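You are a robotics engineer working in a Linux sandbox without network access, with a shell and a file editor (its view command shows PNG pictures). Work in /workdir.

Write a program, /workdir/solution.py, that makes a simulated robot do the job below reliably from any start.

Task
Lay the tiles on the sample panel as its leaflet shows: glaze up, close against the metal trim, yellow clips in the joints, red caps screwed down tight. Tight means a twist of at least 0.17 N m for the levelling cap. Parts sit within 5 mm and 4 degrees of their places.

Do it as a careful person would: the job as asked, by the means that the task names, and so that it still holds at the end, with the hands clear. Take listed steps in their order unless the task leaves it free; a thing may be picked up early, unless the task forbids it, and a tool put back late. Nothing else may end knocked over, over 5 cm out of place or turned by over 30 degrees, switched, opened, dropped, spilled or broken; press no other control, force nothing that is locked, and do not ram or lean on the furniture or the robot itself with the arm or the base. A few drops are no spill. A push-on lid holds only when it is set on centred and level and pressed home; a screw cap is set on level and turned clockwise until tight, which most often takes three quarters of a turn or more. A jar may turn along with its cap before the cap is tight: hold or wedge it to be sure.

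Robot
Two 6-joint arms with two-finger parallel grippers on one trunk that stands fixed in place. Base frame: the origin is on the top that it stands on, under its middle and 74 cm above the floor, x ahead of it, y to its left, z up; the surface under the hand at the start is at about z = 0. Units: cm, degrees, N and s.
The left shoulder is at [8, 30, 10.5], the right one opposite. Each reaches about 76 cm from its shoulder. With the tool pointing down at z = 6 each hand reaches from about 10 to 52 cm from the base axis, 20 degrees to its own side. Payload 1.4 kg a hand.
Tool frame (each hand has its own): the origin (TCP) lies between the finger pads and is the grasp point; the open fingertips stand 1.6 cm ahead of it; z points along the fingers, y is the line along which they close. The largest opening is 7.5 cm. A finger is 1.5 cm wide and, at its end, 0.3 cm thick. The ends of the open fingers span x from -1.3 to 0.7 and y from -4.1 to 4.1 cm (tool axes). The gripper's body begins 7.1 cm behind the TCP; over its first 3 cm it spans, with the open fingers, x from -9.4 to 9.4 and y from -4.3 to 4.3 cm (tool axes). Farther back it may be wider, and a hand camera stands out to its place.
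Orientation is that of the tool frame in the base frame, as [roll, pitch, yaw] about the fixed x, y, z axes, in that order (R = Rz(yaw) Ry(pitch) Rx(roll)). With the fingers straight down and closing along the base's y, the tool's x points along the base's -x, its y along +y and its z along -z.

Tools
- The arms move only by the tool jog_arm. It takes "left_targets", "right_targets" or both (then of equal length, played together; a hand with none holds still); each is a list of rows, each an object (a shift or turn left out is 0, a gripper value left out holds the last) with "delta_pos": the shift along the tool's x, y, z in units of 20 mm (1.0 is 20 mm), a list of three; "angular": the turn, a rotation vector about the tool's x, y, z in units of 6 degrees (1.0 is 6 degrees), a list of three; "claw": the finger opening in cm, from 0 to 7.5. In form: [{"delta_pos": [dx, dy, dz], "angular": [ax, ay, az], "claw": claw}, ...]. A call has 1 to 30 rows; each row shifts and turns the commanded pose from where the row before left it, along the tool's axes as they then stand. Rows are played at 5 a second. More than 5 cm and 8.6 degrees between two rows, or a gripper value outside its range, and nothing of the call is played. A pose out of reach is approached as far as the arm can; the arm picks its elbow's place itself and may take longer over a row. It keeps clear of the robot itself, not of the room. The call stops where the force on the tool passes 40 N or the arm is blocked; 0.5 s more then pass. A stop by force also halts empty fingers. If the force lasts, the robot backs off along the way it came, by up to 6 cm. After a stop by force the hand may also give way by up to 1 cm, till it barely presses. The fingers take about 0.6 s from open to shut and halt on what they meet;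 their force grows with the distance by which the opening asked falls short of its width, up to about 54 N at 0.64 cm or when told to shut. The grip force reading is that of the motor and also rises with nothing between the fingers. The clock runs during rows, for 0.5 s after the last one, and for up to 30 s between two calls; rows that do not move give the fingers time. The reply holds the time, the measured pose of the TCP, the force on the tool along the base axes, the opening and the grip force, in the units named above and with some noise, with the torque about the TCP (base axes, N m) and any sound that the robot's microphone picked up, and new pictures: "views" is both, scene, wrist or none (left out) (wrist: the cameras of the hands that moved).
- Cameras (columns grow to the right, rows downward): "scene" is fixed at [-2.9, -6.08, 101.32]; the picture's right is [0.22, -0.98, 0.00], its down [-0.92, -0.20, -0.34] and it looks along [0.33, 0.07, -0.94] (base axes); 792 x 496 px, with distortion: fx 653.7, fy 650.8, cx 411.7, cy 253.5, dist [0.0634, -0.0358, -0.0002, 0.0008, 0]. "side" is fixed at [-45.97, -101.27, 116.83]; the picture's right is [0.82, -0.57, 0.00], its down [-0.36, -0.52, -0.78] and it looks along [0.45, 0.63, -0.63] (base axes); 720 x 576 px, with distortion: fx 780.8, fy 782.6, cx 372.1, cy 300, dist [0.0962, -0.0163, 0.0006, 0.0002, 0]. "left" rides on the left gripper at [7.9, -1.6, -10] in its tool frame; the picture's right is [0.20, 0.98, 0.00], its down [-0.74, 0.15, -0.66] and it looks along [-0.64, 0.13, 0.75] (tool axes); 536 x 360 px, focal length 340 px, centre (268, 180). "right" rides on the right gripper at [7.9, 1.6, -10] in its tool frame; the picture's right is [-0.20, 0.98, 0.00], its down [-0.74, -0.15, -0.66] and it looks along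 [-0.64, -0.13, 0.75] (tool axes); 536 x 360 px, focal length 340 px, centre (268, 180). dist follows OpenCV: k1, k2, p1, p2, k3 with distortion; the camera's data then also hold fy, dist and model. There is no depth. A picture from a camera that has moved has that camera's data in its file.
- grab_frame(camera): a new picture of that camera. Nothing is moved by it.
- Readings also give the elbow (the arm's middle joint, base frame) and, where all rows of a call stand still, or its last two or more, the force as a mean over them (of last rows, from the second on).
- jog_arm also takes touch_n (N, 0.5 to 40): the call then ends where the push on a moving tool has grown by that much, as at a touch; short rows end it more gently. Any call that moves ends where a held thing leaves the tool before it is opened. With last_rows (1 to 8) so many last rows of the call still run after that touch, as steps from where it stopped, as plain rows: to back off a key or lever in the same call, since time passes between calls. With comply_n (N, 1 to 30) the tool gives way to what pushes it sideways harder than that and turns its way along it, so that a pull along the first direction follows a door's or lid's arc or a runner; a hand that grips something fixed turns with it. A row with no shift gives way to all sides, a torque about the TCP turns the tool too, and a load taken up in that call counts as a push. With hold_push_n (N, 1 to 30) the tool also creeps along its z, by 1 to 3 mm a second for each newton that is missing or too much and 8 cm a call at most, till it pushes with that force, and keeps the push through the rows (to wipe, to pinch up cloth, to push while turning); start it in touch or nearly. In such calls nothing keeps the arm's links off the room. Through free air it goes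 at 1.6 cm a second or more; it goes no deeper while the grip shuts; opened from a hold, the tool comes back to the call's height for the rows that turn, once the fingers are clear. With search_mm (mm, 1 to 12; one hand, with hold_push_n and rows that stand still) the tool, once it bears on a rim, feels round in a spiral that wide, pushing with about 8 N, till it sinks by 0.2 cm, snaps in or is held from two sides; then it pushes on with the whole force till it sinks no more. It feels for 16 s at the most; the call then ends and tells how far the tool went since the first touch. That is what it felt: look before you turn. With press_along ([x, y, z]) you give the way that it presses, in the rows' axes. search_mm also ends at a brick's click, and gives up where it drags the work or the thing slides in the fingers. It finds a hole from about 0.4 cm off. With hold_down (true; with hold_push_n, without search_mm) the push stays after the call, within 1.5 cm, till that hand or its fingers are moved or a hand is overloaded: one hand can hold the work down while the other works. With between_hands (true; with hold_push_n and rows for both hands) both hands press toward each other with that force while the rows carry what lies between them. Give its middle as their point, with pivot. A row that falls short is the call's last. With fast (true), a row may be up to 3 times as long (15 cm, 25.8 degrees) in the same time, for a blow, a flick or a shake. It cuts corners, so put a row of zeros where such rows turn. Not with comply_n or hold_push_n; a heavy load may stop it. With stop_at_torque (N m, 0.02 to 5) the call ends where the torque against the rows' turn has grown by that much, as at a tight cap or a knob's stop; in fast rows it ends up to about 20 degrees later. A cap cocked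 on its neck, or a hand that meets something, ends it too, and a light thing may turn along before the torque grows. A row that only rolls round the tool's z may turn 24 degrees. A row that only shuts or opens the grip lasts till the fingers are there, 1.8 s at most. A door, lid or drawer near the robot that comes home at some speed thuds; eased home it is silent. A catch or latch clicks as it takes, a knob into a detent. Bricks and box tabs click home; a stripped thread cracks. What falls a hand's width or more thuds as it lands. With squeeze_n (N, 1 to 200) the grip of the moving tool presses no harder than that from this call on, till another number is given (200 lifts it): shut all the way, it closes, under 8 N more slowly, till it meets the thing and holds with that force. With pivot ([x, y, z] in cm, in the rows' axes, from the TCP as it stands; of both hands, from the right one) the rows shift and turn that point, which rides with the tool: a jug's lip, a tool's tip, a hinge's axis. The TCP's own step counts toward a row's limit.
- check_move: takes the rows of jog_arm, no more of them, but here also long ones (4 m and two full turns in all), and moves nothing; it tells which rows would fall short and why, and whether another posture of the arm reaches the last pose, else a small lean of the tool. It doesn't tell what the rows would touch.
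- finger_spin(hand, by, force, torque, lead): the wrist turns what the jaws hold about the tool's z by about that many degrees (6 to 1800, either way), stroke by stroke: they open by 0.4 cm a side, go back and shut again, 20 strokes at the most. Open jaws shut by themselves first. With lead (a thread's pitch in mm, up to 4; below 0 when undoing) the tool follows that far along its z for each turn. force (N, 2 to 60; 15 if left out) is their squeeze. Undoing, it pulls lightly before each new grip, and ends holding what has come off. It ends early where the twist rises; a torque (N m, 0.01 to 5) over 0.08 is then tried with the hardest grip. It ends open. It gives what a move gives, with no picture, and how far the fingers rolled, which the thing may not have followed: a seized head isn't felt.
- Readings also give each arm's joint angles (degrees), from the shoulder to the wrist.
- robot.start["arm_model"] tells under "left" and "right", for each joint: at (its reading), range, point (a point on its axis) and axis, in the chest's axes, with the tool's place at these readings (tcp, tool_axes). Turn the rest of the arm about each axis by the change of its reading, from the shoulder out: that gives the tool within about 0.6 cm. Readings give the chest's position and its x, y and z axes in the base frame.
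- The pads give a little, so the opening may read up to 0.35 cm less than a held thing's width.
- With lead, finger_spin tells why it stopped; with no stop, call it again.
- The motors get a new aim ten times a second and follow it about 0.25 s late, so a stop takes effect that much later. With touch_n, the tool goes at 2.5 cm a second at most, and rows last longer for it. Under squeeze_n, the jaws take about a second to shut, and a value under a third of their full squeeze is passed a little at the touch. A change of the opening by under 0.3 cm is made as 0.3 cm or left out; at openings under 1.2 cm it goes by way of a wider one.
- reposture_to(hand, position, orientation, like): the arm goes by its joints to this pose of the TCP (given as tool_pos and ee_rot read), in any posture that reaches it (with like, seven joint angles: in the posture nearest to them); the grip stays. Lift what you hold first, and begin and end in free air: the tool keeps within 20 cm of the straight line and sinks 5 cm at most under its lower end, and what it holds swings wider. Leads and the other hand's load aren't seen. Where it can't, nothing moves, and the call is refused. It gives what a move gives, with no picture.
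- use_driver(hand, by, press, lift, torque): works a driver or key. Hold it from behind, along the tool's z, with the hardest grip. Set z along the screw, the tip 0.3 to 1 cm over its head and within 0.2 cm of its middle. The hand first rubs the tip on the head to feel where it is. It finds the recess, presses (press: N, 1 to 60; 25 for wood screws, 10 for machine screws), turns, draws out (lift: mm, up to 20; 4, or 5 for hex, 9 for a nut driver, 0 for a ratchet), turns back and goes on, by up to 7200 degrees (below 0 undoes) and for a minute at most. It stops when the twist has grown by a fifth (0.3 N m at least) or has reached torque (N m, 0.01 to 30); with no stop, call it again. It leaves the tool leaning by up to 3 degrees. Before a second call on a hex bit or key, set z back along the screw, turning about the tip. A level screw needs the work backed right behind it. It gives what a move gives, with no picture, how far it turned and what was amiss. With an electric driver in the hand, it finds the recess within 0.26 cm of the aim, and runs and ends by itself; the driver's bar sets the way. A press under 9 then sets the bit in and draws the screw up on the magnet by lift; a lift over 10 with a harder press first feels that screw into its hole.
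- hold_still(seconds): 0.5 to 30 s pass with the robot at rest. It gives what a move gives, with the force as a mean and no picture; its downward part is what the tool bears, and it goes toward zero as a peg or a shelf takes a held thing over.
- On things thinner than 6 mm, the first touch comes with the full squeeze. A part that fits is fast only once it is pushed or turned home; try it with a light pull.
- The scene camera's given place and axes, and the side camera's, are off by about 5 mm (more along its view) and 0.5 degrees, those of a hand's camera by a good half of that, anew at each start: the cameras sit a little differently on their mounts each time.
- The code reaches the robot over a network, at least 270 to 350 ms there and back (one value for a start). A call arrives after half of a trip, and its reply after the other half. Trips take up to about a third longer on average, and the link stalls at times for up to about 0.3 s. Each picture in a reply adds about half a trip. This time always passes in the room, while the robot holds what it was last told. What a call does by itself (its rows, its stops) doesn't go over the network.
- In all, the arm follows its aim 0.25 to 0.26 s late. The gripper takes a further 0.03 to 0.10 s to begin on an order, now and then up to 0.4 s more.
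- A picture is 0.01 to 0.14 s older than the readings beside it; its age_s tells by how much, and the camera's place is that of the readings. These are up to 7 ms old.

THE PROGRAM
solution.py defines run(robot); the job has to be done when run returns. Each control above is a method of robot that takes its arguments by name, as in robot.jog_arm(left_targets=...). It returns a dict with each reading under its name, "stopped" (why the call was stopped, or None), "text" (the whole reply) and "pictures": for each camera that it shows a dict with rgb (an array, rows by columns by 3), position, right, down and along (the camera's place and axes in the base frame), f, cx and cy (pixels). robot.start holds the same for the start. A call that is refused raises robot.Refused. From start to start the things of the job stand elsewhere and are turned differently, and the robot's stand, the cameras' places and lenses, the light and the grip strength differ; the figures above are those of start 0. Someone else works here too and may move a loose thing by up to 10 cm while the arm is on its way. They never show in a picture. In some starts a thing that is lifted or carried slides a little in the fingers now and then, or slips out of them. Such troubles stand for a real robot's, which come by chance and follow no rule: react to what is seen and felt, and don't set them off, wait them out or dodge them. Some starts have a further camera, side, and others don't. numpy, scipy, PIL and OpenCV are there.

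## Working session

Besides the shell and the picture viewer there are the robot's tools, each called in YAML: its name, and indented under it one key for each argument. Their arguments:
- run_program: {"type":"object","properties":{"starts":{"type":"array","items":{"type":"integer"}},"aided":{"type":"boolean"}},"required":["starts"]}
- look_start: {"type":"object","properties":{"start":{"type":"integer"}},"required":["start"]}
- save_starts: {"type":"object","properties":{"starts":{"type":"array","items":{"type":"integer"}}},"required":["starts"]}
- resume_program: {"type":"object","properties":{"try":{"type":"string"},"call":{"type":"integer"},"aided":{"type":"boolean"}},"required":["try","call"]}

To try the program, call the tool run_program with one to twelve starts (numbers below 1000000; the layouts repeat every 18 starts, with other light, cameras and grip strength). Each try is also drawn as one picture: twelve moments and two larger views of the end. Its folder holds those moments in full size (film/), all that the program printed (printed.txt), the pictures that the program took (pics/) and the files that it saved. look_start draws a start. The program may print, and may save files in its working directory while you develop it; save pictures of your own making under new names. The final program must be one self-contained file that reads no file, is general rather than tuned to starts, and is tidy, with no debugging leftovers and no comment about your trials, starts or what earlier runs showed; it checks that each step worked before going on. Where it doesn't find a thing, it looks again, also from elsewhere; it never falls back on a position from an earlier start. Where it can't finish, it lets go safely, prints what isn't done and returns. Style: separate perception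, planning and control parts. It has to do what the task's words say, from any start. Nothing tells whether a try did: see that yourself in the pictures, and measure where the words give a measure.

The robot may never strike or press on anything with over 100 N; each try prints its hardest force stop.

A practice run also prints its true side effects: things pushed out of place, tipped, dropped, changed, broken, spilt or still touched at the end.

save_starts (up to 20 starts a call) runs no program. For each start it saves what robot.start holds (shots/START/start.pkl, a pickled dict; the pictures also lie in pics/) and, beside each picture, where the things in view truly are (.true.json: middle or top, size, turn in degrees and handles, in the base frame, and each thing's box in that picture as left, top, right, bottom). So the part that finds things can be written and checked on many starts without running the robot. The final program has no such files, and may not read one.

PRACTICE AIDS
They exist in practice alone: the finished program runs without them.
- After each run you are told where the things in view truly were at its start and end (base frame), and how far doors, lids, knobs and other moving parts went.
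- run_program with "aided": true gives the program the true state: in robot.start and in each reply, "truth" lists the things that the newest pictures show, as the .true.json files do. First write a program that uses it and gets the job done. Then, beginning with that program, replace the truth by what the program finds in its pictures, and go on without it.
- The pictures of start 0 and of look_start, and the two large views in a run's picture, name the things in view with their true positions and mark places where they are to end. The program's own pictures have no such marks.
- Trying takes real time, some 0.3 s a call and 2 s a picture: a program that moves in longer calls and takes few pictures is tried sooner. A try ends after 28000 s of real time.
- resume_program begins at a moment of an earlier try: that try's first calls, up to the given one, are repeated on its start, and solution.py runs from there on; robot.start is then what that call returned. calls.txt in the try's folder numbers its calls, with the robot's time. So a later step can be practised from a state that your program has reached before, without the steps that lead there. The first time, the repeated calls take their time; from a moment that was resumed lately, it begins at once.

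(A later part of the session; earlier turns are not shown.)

View /workdir/dev/m.png

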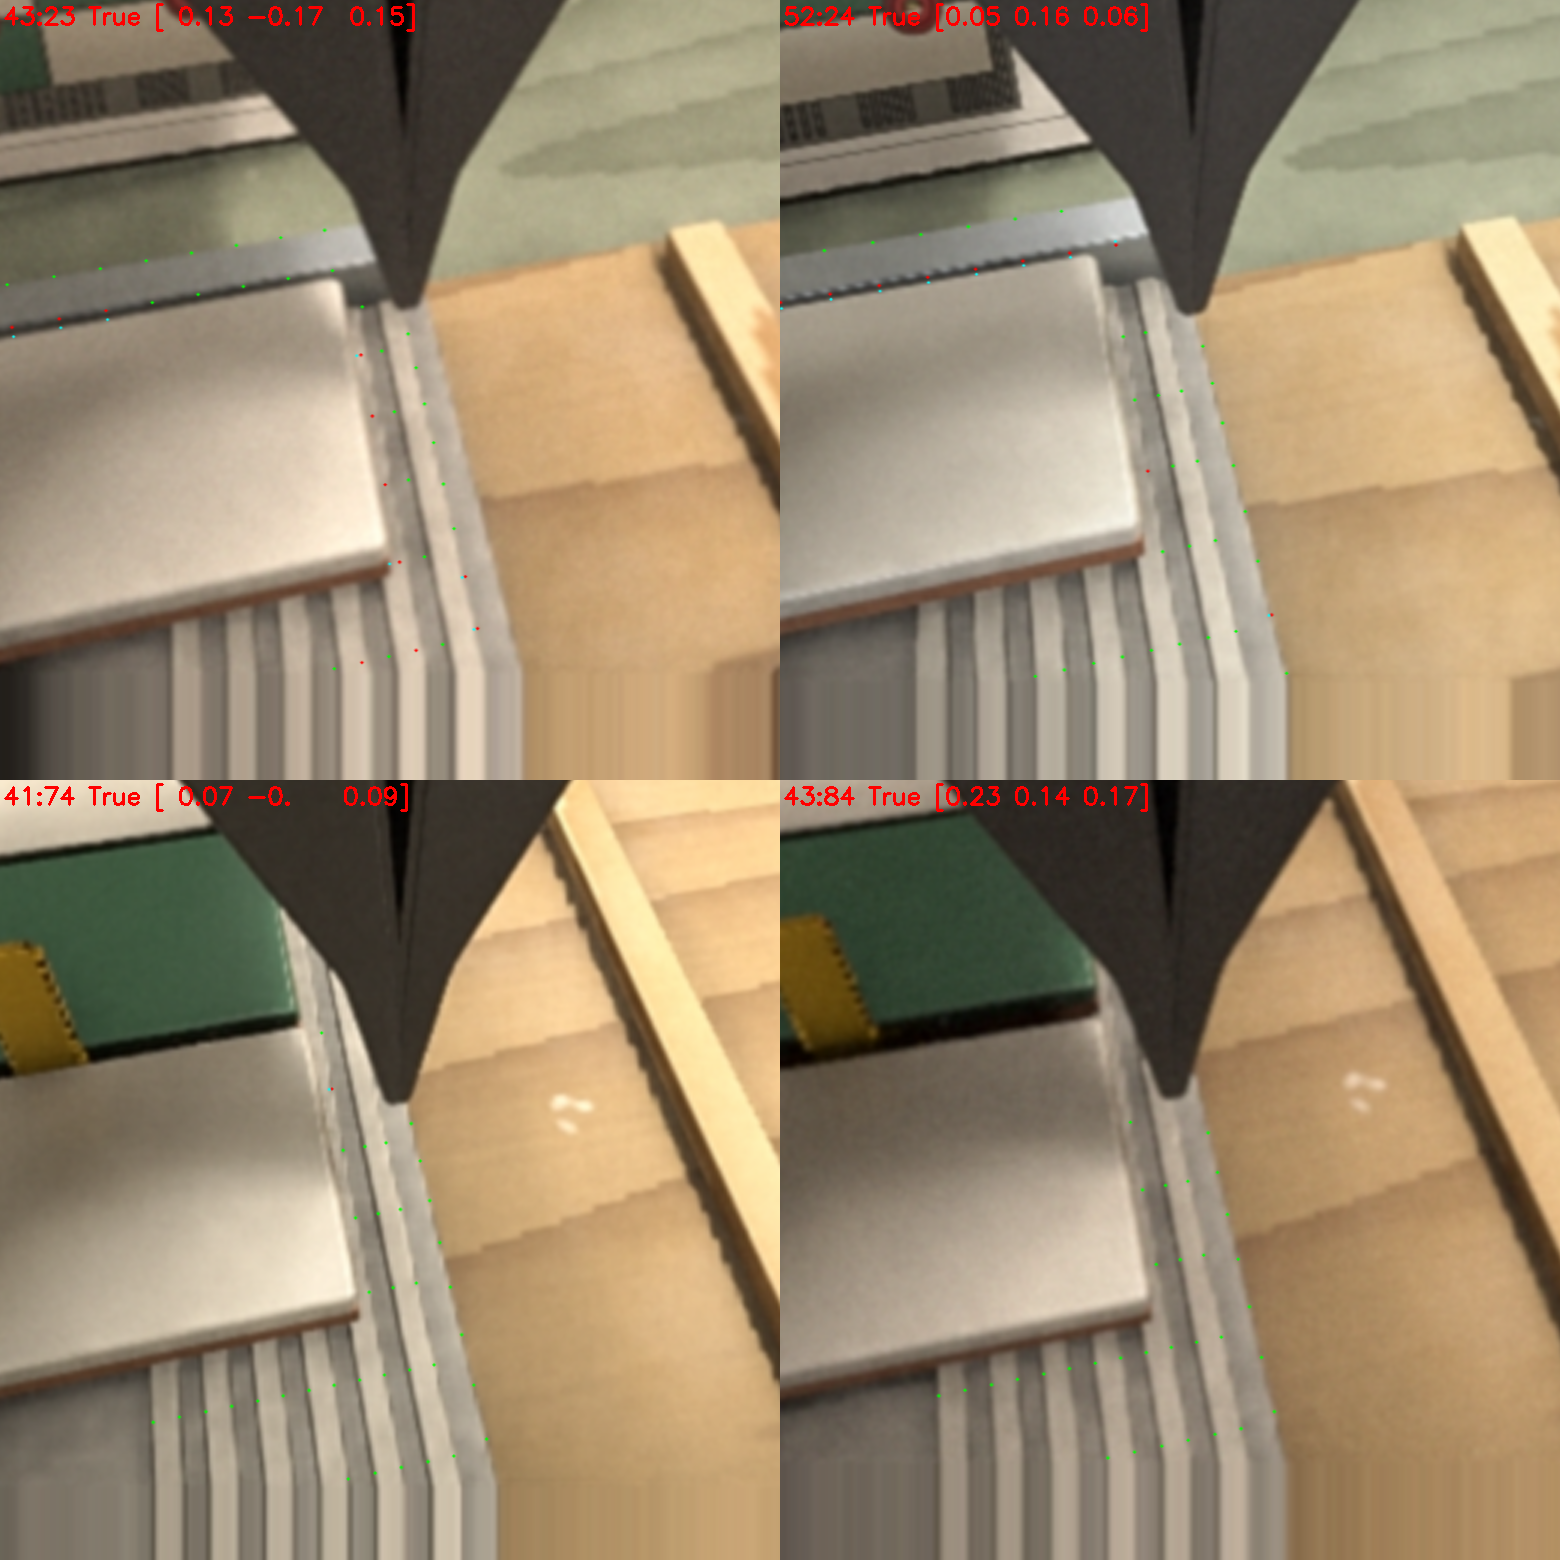

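```bash
cd /workdir && wc -l src/* && cat src/40_state*
```

```text
   194 src/10_geometry.py
   115 src/20_kit.py
   331 src/30_vision.py
   241 src/35_finders.py
   460 src/40_state.py
   399 src/50_planning.py
   286 src/60_control.py
   465 src/70_job.py
  2491 total
# ======================================================================================
# Perception: what is known of the arms and the bench
# ======================================================================================

class Setback(Exception):
    """A step did not work; it may be tried again after a new look."""


class Calibration:
    """A Kalman filter over the panel's place and over what each arm's readings miss: for each
    joint an offset and a give under the hand's weight, a shift of the arm's base, a misfit of the
    hand on the wrist, and a small drift of the tool that fades as it travels. Its frame is the
    scene camera's base frame."""

    OFFSETS, GIVES, BASE, WRIST, DRIFT = slice(0, 6), slice(6, 12), slice(12, 15), slice(15, 21), slice(21, 27)
    ARM = {"left": np.arange(27), "right": np.arange(27, 54)}
    PANEL = np.arange(54, 57)
    GIVE = np.array([0, 0.01, 0.02, 0.075, 0.08, 0.05]) * DEG
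    DRIFT_SPREAD = np.r_[[0.1] * 3, [0.25 * DEG] * 3]
    HAND_MASS_AT, USUAL_LEVERS = (-3, 0, -10), np.array([0, 35, 24, 0, 0, 0])

    def __init__(self, start):
        self.chains = {hand: Chain(start, hand) for hand in HANDS}
        arm = np.r_[np.zeros(6), self.GIVE, np.zeros(15)]
        doubt = np.r_[np.array([0.7, 0.6, 0.6, 2.5, 2, 2]) * DEG, 0.3 * self.GIVE + 0.01 * DEG, 1.3, 1.3, 0.3,
                      [0.15] * 3, [0.3 * DEG] * 3, self.DRIFT_SPREAD]
        self.state = np.r_[arm, arm, np.zeros(3)]
        self.covariance = np.diag(np.r_[doubt, doubt, np.zeros(3)] ** 2)
        self.last_seen_from = {hand: np.eye(4) for hand in HANDS}

    def panel(self, state=None):
        x, y, yaw = (self.state if state is None else state)[self.PANEL]
        return flat_pose((x, y, 0), yaw)

    def place_panel(self, pose):
        self.state[self.PANEL] = pose[0, 3], pose[1, 3], yaw_of(pose)
        self.covariance[self.PANEL] = self.covariance[:, self.PANEL] = 0
        self.doubt_panel(0.4, 1.2 * DEG)

    def doubt_panel(self, shift, turn):
        """Allows for the panel having slid, and having turned about its middle."""
        swing = turn * np.r_[np.cross(EZ, -self.panel()[:3, :3] @ PANEL_MIDDLE)[:2], 1]
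        self.covariance[np.ix_(self.PANEL, self.PANEL)] += np.diag([shift ** 2, shift ** 2, 0]) + np.outer(swing, swing)

    def bends(self, hand, angles, state=None):
        """By how much the joints truly stand off these readings."""
        arm = (self.state if state is None else state)[self.ARM[hand]]
        pose, points, axes = self.chains[hand].forward(angles)
        levers = self.chains[hand].jacobian(make_pose(apply(pose, self.HAND_MASS_AT)), points, axes)[2]
        return arm[self.OFFSETS] - arm[self.GIVES] * (levers + self.USUAL_LEVERS)

    def tool(self, hand, angles, reading=None, state=None):
        """The tool's true pose at these joint readings; its own reading is finer than theirs."""
        arm, chain = (self.state if state is None else state)[self.ARM[hand]], self.chains[hand]
        pose = chain.forward(angles + self.bends(hand, angles, state))[0]
        if reading is not None:
            pose = pose @ inv(chain.forward(angles)[0]) @ reading
        return shifted(nudged(pose @ nudged(np.eye(4), arm[self.WRIST]), arm[self.DRIFT]), arm[self.BASE])

    def angles_for(self, hand, tool, seed=None):
        """The joint readings at which the tool is truly at this pose, limits aside, or None."""
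        arm = self.state[self.ARM[hand]]
        flange = nudged(shifted(tool, -arm[self.BASE]), -arm[self.DRIFT]) @ inv(nudged(np.eye(4), arm[self.WRIST]))
        true = self.chains[hand].inverse(flange, seed)
        return None if true is None else true - self.bends(hand, true - self.bends(hand, true))

    def arrive(self, hand, reading):
        """Lets the drift fade for the way that the tool has come since its last look."""
        way = step_between(self.last_seen_from[hand], reading)
        kept = 0.95 * np.exp(-norm(way[:3]) / 20 - norm(way[3:]) / (70 * DEG))
        drift = self.ARM[hand][self.DRIFT]
        self.state[drift] *= kept
        self.covariance[drift] *= kept
        self.covariance[:, drift] *= kept
        self.covariance[drift, drift] += (1 - kept ** 2) * self.DRIFT_SPREAD ** 2
        self.last_seen_from[hand] = reading

    def slopes(self, hand, angles):
        """How the panel's pose, as seen from the hand, changes with each part of the state."""
        tool, panel = self.tool(hand, angles), self.panel()
        slopes = np.zeros((6, len(self.state)))
        for i in np.r_[self.ARM[hand], self.PANEL]:
            state = self.state.copy()
            state[i] += 1e-5
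            slopes[:, i] = step_between(panel, tool @ inv(self.tool(hand, angles, None, state)) @ self.panel(state)) / 1e-5
        return slopes

    def expected_spread(self, slopes):
        return slopes @ self.covariance @ slopes.T

    def surprise(self, slopes, seen):
        step = step_between(self.panel(), seen)
        return step @ np.linalg.solve(self.expected_spread(slopes), step)

    def absorb(self, hand, angles, slopes, fit):
        """Takes in a fit of the panel that was made with the expected spread as its prior."""
        expected, tool = self.expected_spread(slopes), self.tool(hand, angles)
        gain = self.covariance @ slopes.T @ inv(expected)
        for _ in range(3):
            self.state += gain @ step_between(tool @ inv(self.tool(hand, angles)) @ self.panel(), fit.pose)
        self.covariance -= gain @ (expected - fit.covariance) @ gain.T
        self.covariance = (self.covariance + self.covariance.T) / 2


class Part:
    """A tile, clip or cap. It is sure once a hand's camera has measured its pose."""

    def __init__(self, kind, pose, sure=False):
        self.kind, self.pose, self.sure = kind, pose, sure
        self.slot, self.held, self.grips_tried = None, False, []

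    @property
    def middle(self):
        return apply(self.pose, self.kind.middle)

    @property
    def loose(self):
        return self.slot is None and not self.held


class Bench:
    """Where the board, the panel and the parts are."""

    def __init__(self, calibration):
        self.calibration, self.board, self.parts = calibration, np.eye(4), []

    @property
    def panel(self):
        return self.calibration.panel()

    def loose(self, kind):
        return [part for part in self.parts if part.kind is kind and part.loose]

    def carry_along(self, former_panel):
        """Moves what lies on the panel with it, after the panel's pose has changed."""
        for part in self.parts:
            if part.slot is not None:
                part.pose = self.panel @ inv(former_panel) @ part.pose

    def in_work_area(self, places):
        local = (np.asarray(places)[..., :2] - self.board[:2, 3]) @ self.board[:2, :2]
        return ((local > BOARD[0][:2] - (26, 6)) & (local < BOARD[1][:2] + (5, 6))).all(-1)

    def on_panel(self, point, margin=0.0):
        local = apply(inv(self.panel), point)[:2]
        return bool((local > PANEL_LOW[:2] - margin).all() and (local < PANEL_HIGH[:2] + margin).all())

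    def on_rack(self, part):
        """Whether a tile lies squarely on a rack."""
        local = inv(self.board) @ part.pose
        return (part.kind.shape == "tile" and abs(local[0, 1]) < 0.12 and np.abs(local[1, 3] - np.array(RACKS)).min() < 1.5
                and np.abs(local[0, 3] - np.array(RACK_PLACES)).min() < 1.5)

    def offset(self, slot, part):
        """How far a part is off a slot, in the panel's frame: its shift and its turn."""
        local = inv(self.panel) @ part.pose
        return local[:3, 3] - slot.pose[:3, 3], (yaw_of(local) + np.pi / 2) % np.pi - np.pi / 2

    def faces(self, but=None):
        """The boxes on whose top a part may lie."""
        boxes = [(self.board, *size) for size in (BOARD, *RAILS)]
        boxes += [(self.panel, *size) for size in (*TRIMS, (PANEL_LOW, np.r_[PANEL_HIGH[:2], RIB_TOP]))]
        return boxes + [(part.pose, *standing(TILE)) for part in self.parts
                        if part.kind.shape == "tile" and part is not but and part.sure and not part.held]

    def heights(self, places, but=None):
        """The height of the topmost face at each place."""
        places = np.asarray(places, np.float32)[..., :2]
        heights = np.zeros(places.shape[:-1], np.float32)
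        for pose, low, high in self.faces(but):
            local = (places - pose[:2, 3]) @ pose[:2, :2]
            inside = ((local > low[:2]) & (local < high[:2])).all(-1)
            heights = np.maximum(heights, inside * (pose[2, 3] + high[2] + local @ pose[2, :2]))
        return heights

    def levels_near(self, pose, kind, but=None):
        """The heights of the faces that a part at about this pose may stand on."""
        levels = np.unique(self.heights(apply(pose, footprint(kind)), but).round(2))
        return [*levels, *[SLAB_TOP] * (kind is CLIP and self.on_panel(pose[:3, 3]))]

    def resting_steps(self, tile, steps):
        """Completes level steps from a tile's flat pose with the rise and tilt at which it would rest."""
        pose, points = flat_pose(tile.pose[:3, 3], yaw_of(tile.pose)), footprint(tile.kind)
        arms = (points @ pose[:3, :3].T)[None]
        turns = steps[:, 5, None, None]
        heights = self.heights(pose[:3, 3] + steps[:, None, :3] + np.cos(turns) * arms + np.sin(turns) * np.cross(EZ, arms), tile)
        slopes = np.array(list(itertools.product((0, -5, 5, -10, 10, -16, 16, -24, 24, -32, 32),
                                                 (0, -3, 3, -6, 6, -9, 9, -12, 12, -16, 16, -20, 20)))) * DEG
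        middles = np.array([(heights - (points[:, :2] @ np.sin(slope)).astype(np.float32)).max(1) for slope in slopes])
        best = (middles + 0.3 * norm(slopes, axis=1)[:, None]).argmin(0)
        tilts = np.c_[slopes[best, 1], -slopes[best, 0], 0 * best] @ pose[:3, :3].T
        rises = middles[best, np.arange(len(steps))] - pose[2, 3]
        return pose, steps + np.c_[np.outer(rises, EZ), tilts]

    def blockers(self, but=None, panel=None):
        """The boxes that may hide something from a camera, if need be with the panel at another pose."""
        move = np.eye(4) if panel is None else panel @ inv(self.panel)
        boxes = [(move @ self.panel, *size) for size in (*TRIMS, (PANEL_LOW + 0.15, PANEL_HIGH - 0.15))]
        for part in self.parts:
            if part is not but and (part.sure or part.kind.shape == "tile"):
                pose = part.pose if part.held else move @ part.pose
                boxes += [(pose, low - 0.04, high + 0.04) for low, high in part.kind.boxes]
        return boxes

    def note(self, kind, pose, sure):
        """Enters a loose part, in place of one of its kind that was thought to be about there."""
        middle = apply(pose, kind.middle)
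        near = [part for part in self.loose(kind) if norm((part.middle - middle)[:2]) < 2.2]
        if not near:
            self.parts.append(Part(kind, pose, sure))
            return self.parts[-1]
        part = min(near, key=lambda part: norm(part.middle - middle))
        turned = kind.shape == "tile" and abs(part.pose[:3, 0] @ pose[:3, 1]) > 0.12
        if sure or turned or not part.sure or norm((part.middle - middle)[:2]) > 1.5:
            part.pose, part.sure = pose, sure
        return part


class Eyes:
    """Takes pictures and keeps the calibration and the bench up to date with them."""

    HELD_SPREAD = {"tile": spread((0.5, 0.1, 0.12), np.array([2, 3, 1.2]) * DEG),
                   "clip": spread((0.3, 0.15, 0.15), np.array([1, 1.5, 1.5]) * DEG),
                   "cap": spread((0.4, 0.12, 0.2), np.array([1.5, 2.5, 1]) * DEG)}

    def __init__(self, link, bench):
        self.link, self.bench, self.calibration = link, bench, bench.calibration
        pictures = link.robot.start["pictures"]
        self.given_mounts = {hand: inv(link.tools[hand]) @ View(pictures[hand]).pose for hand in HANDS}
        self.mounts, self.finger_views = dict(self.given_mounts), {hand: [] for hand in HANDS}

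    def learn_mount(self, arm, picture):
        view = View(picture, arm.opening)
        view.pose = self.given_mounts[arm.hand]
        self.finger_views[arm.hand].append(view)
        mount = camera_mount(self.finger_views[arm.hand])
        if mount is not None:
            self.mounts[arm.hand] = mount

    def look(self, arm, learn_mount=False):
        """A hand's view, posed on the bench. Measures the part in the hand and the panel on the way."""
        picture = self.link.picture(arm.hand)
        if learn_mount:
            self.learn_mount(arm, picture)
        view = View(picture, arm.opening)
        view.pose = self.mounts[arm.hand]
        view.mask_gripper(np.eye(4))
        if arm.load is not None:
            self.measure_load(arm, view)
        self.calibration.arrive(arm.hand, arm.reading)
        view.pose = arm.tool @ self.mounts[arm.hand]
        view.shows_panel = self.measure_panel(arm, view)
        if arm.load is not None:
            arm.load.pose = view.pose @ inv(self.mounts[arm.hand]) @ arm.in_hand
        return view

    def measure_load(self, arm, view):
        kind = arm.load.kind
        edges, doubt = part_edges(kind), self.HELD_SPREAD[kind.shape]
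        fit = fit_part(view, kind, arm.in_hand, doubt, reach=8)
        if fit.share < 0.85 or kind.shape == "tile":
            steps = step_grid((2.4, 0.2), None, (0.8, 0.2), None, (16 * DEG, 2 * DEG), None)
            start = search_edges(view, edges, arm.in_hand, steps)
            other = fit_part(view, kind, start, doubt, reach=6)
            fit = other if other.merit > fit.merit + 12 else fit
        if fit.share < 0.5 or fit.agreed < 15:
            raise Setback(f"the {kind.name} is not seen in the hand")
        arm.in_hand = fit.pose
        view.load_fit = fit  #dev

    def open_edges(self, view, pose):
        """The edges of the panel that nothing hides if it has this pose."""
        blockers, edges = self.bench.blockers(panel=pose), []
        for points, directions, cue in panel_edges(view, pose):
            keep = ~hidden(view.pose[:3, 3], apply(pose, points), blockers)
            edges.append((points[keep], directions[keep], cue))
        return edges

    def measure_panel(self, arm, view):
        """Fits the panel if enough of it shows, and corrects the calibration and the view's pose."""
        calibration, former = self.calibration, self.bench.panel
        if arm.load is not None:
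            arm.load.pose = arm.tool @ arm.in_hand
        shown = sum(view.shows(apply(former, edge[0])).sum() for edge in self.open_edges(view, former))
        if shown < 30:
            return False
        slopes = calibration.slopes(arm.hand, arm.angles)
        expected = calibration.expected_spread(slopes)
        wide = expected + spread(1.0, 1.5 * DEG)

        def fit_from(start, doubt):
            return fit_edges([view], self.open_edges, former, doubt, start=start)

        def merit(fit):
            return fit.merit - 2 * min(calibration.surprise(slopes, fit.pose), 35)

        fits = [fit_from(former, expected)]
        for aside in (0.25, -0.25, 0.5, -0.5):
            if max(fit.share for fit in fits) < 0.9 and shown >= 70:
                fits.append(fit_from(former @ make_pose(aside * EY), expected + spread(0.2, 0.2 * DEG)))
        if max(fit.share for fit in fits) < 0.9 and shown >= 70:
            steps = step_grid((1.2, 0.3), (1.6, 0.08), None, None, None, None)
            fits.append(fit_from(search_edges(view, self.open_edges, former, steps, span=2), wide))
        if max(fit.share for fit in fits) < 0.8 and shown >= 70:
            parts = [apply(part.pose, piece) for part in self.bench.parts if not part.loose for piece in part.kind.pieces]
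            start = search_panel(view, former, view.cover(parts, 4))
            fits += [] if start is None else [fit_from(start, wide)]
        best = max(fits, key=merit)
        slide = self.slide(view, best.pose, expected)
        if abs(slide) > 0.25:
            best = fit_from(best.pose @ make_pose(slide * EX), wide)
        view.panel_fit = best  #dev
        if best.share < 0.62 + 0.25 * np.exp(-best.agreed / 60) or best.agreed < (25 if best is fits[0] else 60):
            return False
        if calibration.surprise(slopes, best.pose) > 30:
            calibration.doubt_panel(1.0, 3 * DEG)
        calibration.absorb(arm.hand, arm.angles, slopes, fit_from(best.pose, calibration.expected_spread(slopes)))
        self.bench.carry_along(former)
        view.pose = arm.tool @ self.mounts[arm.hand]
        return True

    def slide(self, view, pose, expected):
        """How far along its ribs the panel lies from a fitted pose. The ribs themselves do not tell,
        and the trim's two rims look alike."""
        slides, way, former = np.arange(-3.5, 3.5, 0.04), pose[:3, 0], self.bench.panel
        blockers = self.bench.blockers(panel=pose)
        scores = slide_scores(view, pose, slides, blockers)
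        for part in self.bench.parts:
            if part.kind.shape == "tile" and part.slot is not None and part.slot.done:
                scores += glaze_scores(view, part.kind, pose @ inv(former) @ part.pose, way, slides, blockers)
        offsets = slides + (pose - former)[:3, 3] @ way
        return slides[np.argmax(scores - np.minimum(offsets ** 2 / (way @ expected[:3, :3] @ way), 12))]

    def shown_share(self, view, part, pose=None):
        """How much of a part's outline lies in the free part of the view."""
        pose = part.pose if pose is None else pose
        points = apply(pose, np.vstack([edge[0] for edge in part_edges(part.kind)(view, pose)]))
        return (view.shows(points) & ~hidden(view.pose[:3, 3], points, self.bench.blockers(part))).mean()

    def settled(self, view, part, fit):
        """The fit with the part flat on the face under it, if that suits the picture as well."""
        level = min(self.bench.levels_near(fit.pose, part.kind, part), key=lambda level: abs(level - fit.pose[2, 3]))
        if tilt_of(fit.pose) > (3 if part.kind.shape == "tile" else 9) * DEG or abs(level - fit.pose[2, 3]) > 0.7:
            return fit
        flat = flat_pose(view.on_level(view.project(fit.pose[:3, 3]), level), yaw_of(fit.pose))
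        doubt = spread((0.5, 0.5, 0.03 if view.shows_panel else 0.1), np.array([0.3, 0.3, 5]) * DEG)
        other = fit_part(view, part.kind, flat, doubt, self.bench.blockers(part), reach=4)
        return other if other.agreed >= 0.85 * fit.agreed else fit

    def measure(self, view, part):
        """Measures a loose part that is about where it is thought to be."""
        blockers, within = self.bench.blockers(part), 0.75 if part.sure else 2.0
        turn = None if part.kind is CAP else (6 * DEG, 1.5 * DEG) if part.sure else (10 * DEG, 2 * DEG)
        start, steps = part.pose, step_grid(*[(within, 0.15 if part.sure else 0.2)] * 2, None, None, None, turn)
        if part.kind.shape == "tile" and not part.sure:
            start, steps = self.bench.resting_steps(part, steps)
        start = search_edges(view, part_edges(part.kind, blockers), start, steps, blockers)
        fit = fit_part(view, part.kind, start, spread((0.5, 0.5, 0.3), np.array([3, 3, 5]) * DEG), blockers)
        fit = self.settled(view, part, fit)
        view.part_fit = fit  #dev
        if fit.share < 0.6 or fit.agreed < 25:
            return False
        part.pose, part.sure = fit.pose, True
        return True

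    def locate(self, view, part, within):
        """Measures a part that stands level on the panel, up to so far along the panel's axes from
        where it is thought to be. Gives the deviations that remain along these axes."""
        blockers, axes = self.bench.blockers(part), np.kron(np.eye(2), self.bench.panel[:3, :3])
        turn = None if part.kind is CAP else (6 * DEG, 1.5 * DEG)
        steps = step_grid(*[(distance, 0.12) for distance in within], None, None, turn) @ axes.T
        doubt = axes @ spread(0.02 + 0.7 * np.array(within), np.array([0.1, 0.1, 5]) * DEG) @ axes.T
        starts = part.pose, search_edges(view, part_edges(part.kind, blockers), part.pose, steps, blockers)
        fit = max((fit_part(view, part.kind, start, doubt, blockers, reach=5, noise=1.9) for start in starts), key=lambda fit: fit.merit)
        view.part_fit = fit  #dev
        if fit.share < (0.45 if part.kind.shape == "tile" else 0.55) or fit.agreed < 12:
            return np.full(3, np.inf)
        part.pose = flat_pose(np.r_[fit.pose[:2, 3], (fit if within[2] else part).pose[2, 3]], yaw_of(fit.pose))
        return np.sqrt(np.diag(axes.T @ fit.covariance @ axes)[:3])

    def unexplained(self, view, kind, margin):
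        """The kind's colour in the view, without the parts that are laid or held."""
        mask = colour_mask(view, kind)
        for part in self.bench.parts:
            if part.kind is kind and not part.loose:
                mask &= ~silhouette(view, kind, part.pose, margin)
        return mask

    def grounded(self, view, place):
        """Follows the ray through a place to 1.3 cm over the face under it. Gives that face's point."""
        pixel = view.project(place)
        for level in (TILE_TOP, RIB_TOP, RACK_TOP, BOARD_TOP, 0.0):
            place = view.on_level(pixel, level + 1.3)
            if self.bench.heights(place) > level - 0.3:
                break
        return place - 1.3 * EZ

    def detect(self, view):
        """Measures each loose clip and cap that a hand's view shows whole."""
        for kind in (CLIP, CAP):
            for patch, place, area in blobs(view, self.unexplained(view, kind, 6), 2.0):
                if not (1.5 < area < 40 and norm(place - view.pose[:3, 3]) < 27 and self.bench.in_work_area(place)):
                    continue
                place = self.grounded(view, place)
                near = min(self.bench.loose(kind), key=lambda part: norm(part.middle - place), default=None)
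                near = near if near is not None and norm((near.middle - place)[:2]) < 3 else Part(kind, np.eye(4))
                fit, quality = fit_blob(view, kind, patch, place[2], self.bench.blockers(near))
                if quality > 0.78 and self.shown_share(view, near, fit.pose) > 0.8:
                    self.bench.note(kind, self.settled(view, near, fit).pose, True)

    def scene(self, picture, arms):
        view = View(picture)
        for arm in arms:
            view.free[view.cover(arm.hulls())] = 0
        return view

    def find_panel(self, view, anew):
        """Takes the panel's pose from the scene picture, anew or if it is clearly no longer where it was."""
        pose, quality = find_panel(view)
        former = self.bench.panel
        if anew and quality < 0.2:
            raise Setback("the panel is not seen")
        if anew or quality > 0.3 and norm(apply(pose, PANEL_MIDDLE) - apply(former, PANEL_MIDDLE)) > 2.5:
            self.calibration.place_panel(pose)
            self.bench.carry_along(former)

    def find_loose_parts(self, view):
        """Makes the list of loose parts agree with the scene picture."""
        bench, found = self.bench, []
        for kind in KINDS:
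            missing = kind.count - sum(part.kind is kind and not part.loose for part in bench.parts)
            poses = itertools.islice(self.sightings(view, kind), missing + (kind.shape != "tile"))
            seen = [bench.note(kind, pose, False) for pose in poses]
            found += seen + [part for part in bench.loose(kind) if part not in seen][:max(0, missing - len(set(seen)))]
        bench.parts = [part for part in bench.parts if part in found or not part.loose]

    def sightings(self, view, kind):
        """Rough poses of what may be loose parts of a kind, the likeliest first."""
        return self.loose_tiles(view, kind) if kind.shape == "tile" else self.loose_patches(view, kind)

    def loose_tiles(self, view, kind):
        def allowed(places):
            inside = self.bench.in_work_area(places)
            for part in self.bench.parts:
                if part.kind is kind and part.slot is not None:
                    inside &= (np.abs((places - part.pose[:2, 3]) @ part.pose[:2, :2]) > (2.2, 5)).any(2)
            return inside

        for pose in find_tiles(view, kind, allowed):
            known = min(self.bench.loose(kind), key=lambda part: norm(part.middle - pose[:3, 3]), default=None)
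            known = known if known is not None and norm((known.middle - pose[:3, 3])[:2]) < 2.2 else None
            level = np.percentile(self.bench.heights(apply(pose, footprint(kind)), known), 96)
            yield shifted(pose, view.on_level(view.project(pose[:3, 3] + TILE[2] * EZ), level + TILE[2]) - TILE[2] * EZ - pose[:3, 3])

    def loose_patches(self, view, kind):
        places = [self.grounded(view, place) for _, place, area in blobs(view, self.unexplained(view, kind, 4), 1.5)
                  if 2.2 < area < 30 and self.bench.in_work_area(place)]
        laid = [part.middle for part in self.bench.parts if part.kind is kind and part.slot is not None]
        places = [place for place in places if all(norm((place - middle)[:2]) > 3 for middle in laid)]
        return map(make_pose, sorted(places, key=lambda place: norm(place - apply(self.bench.board, PANEL_MIDDLE - 12 * EX))))
```

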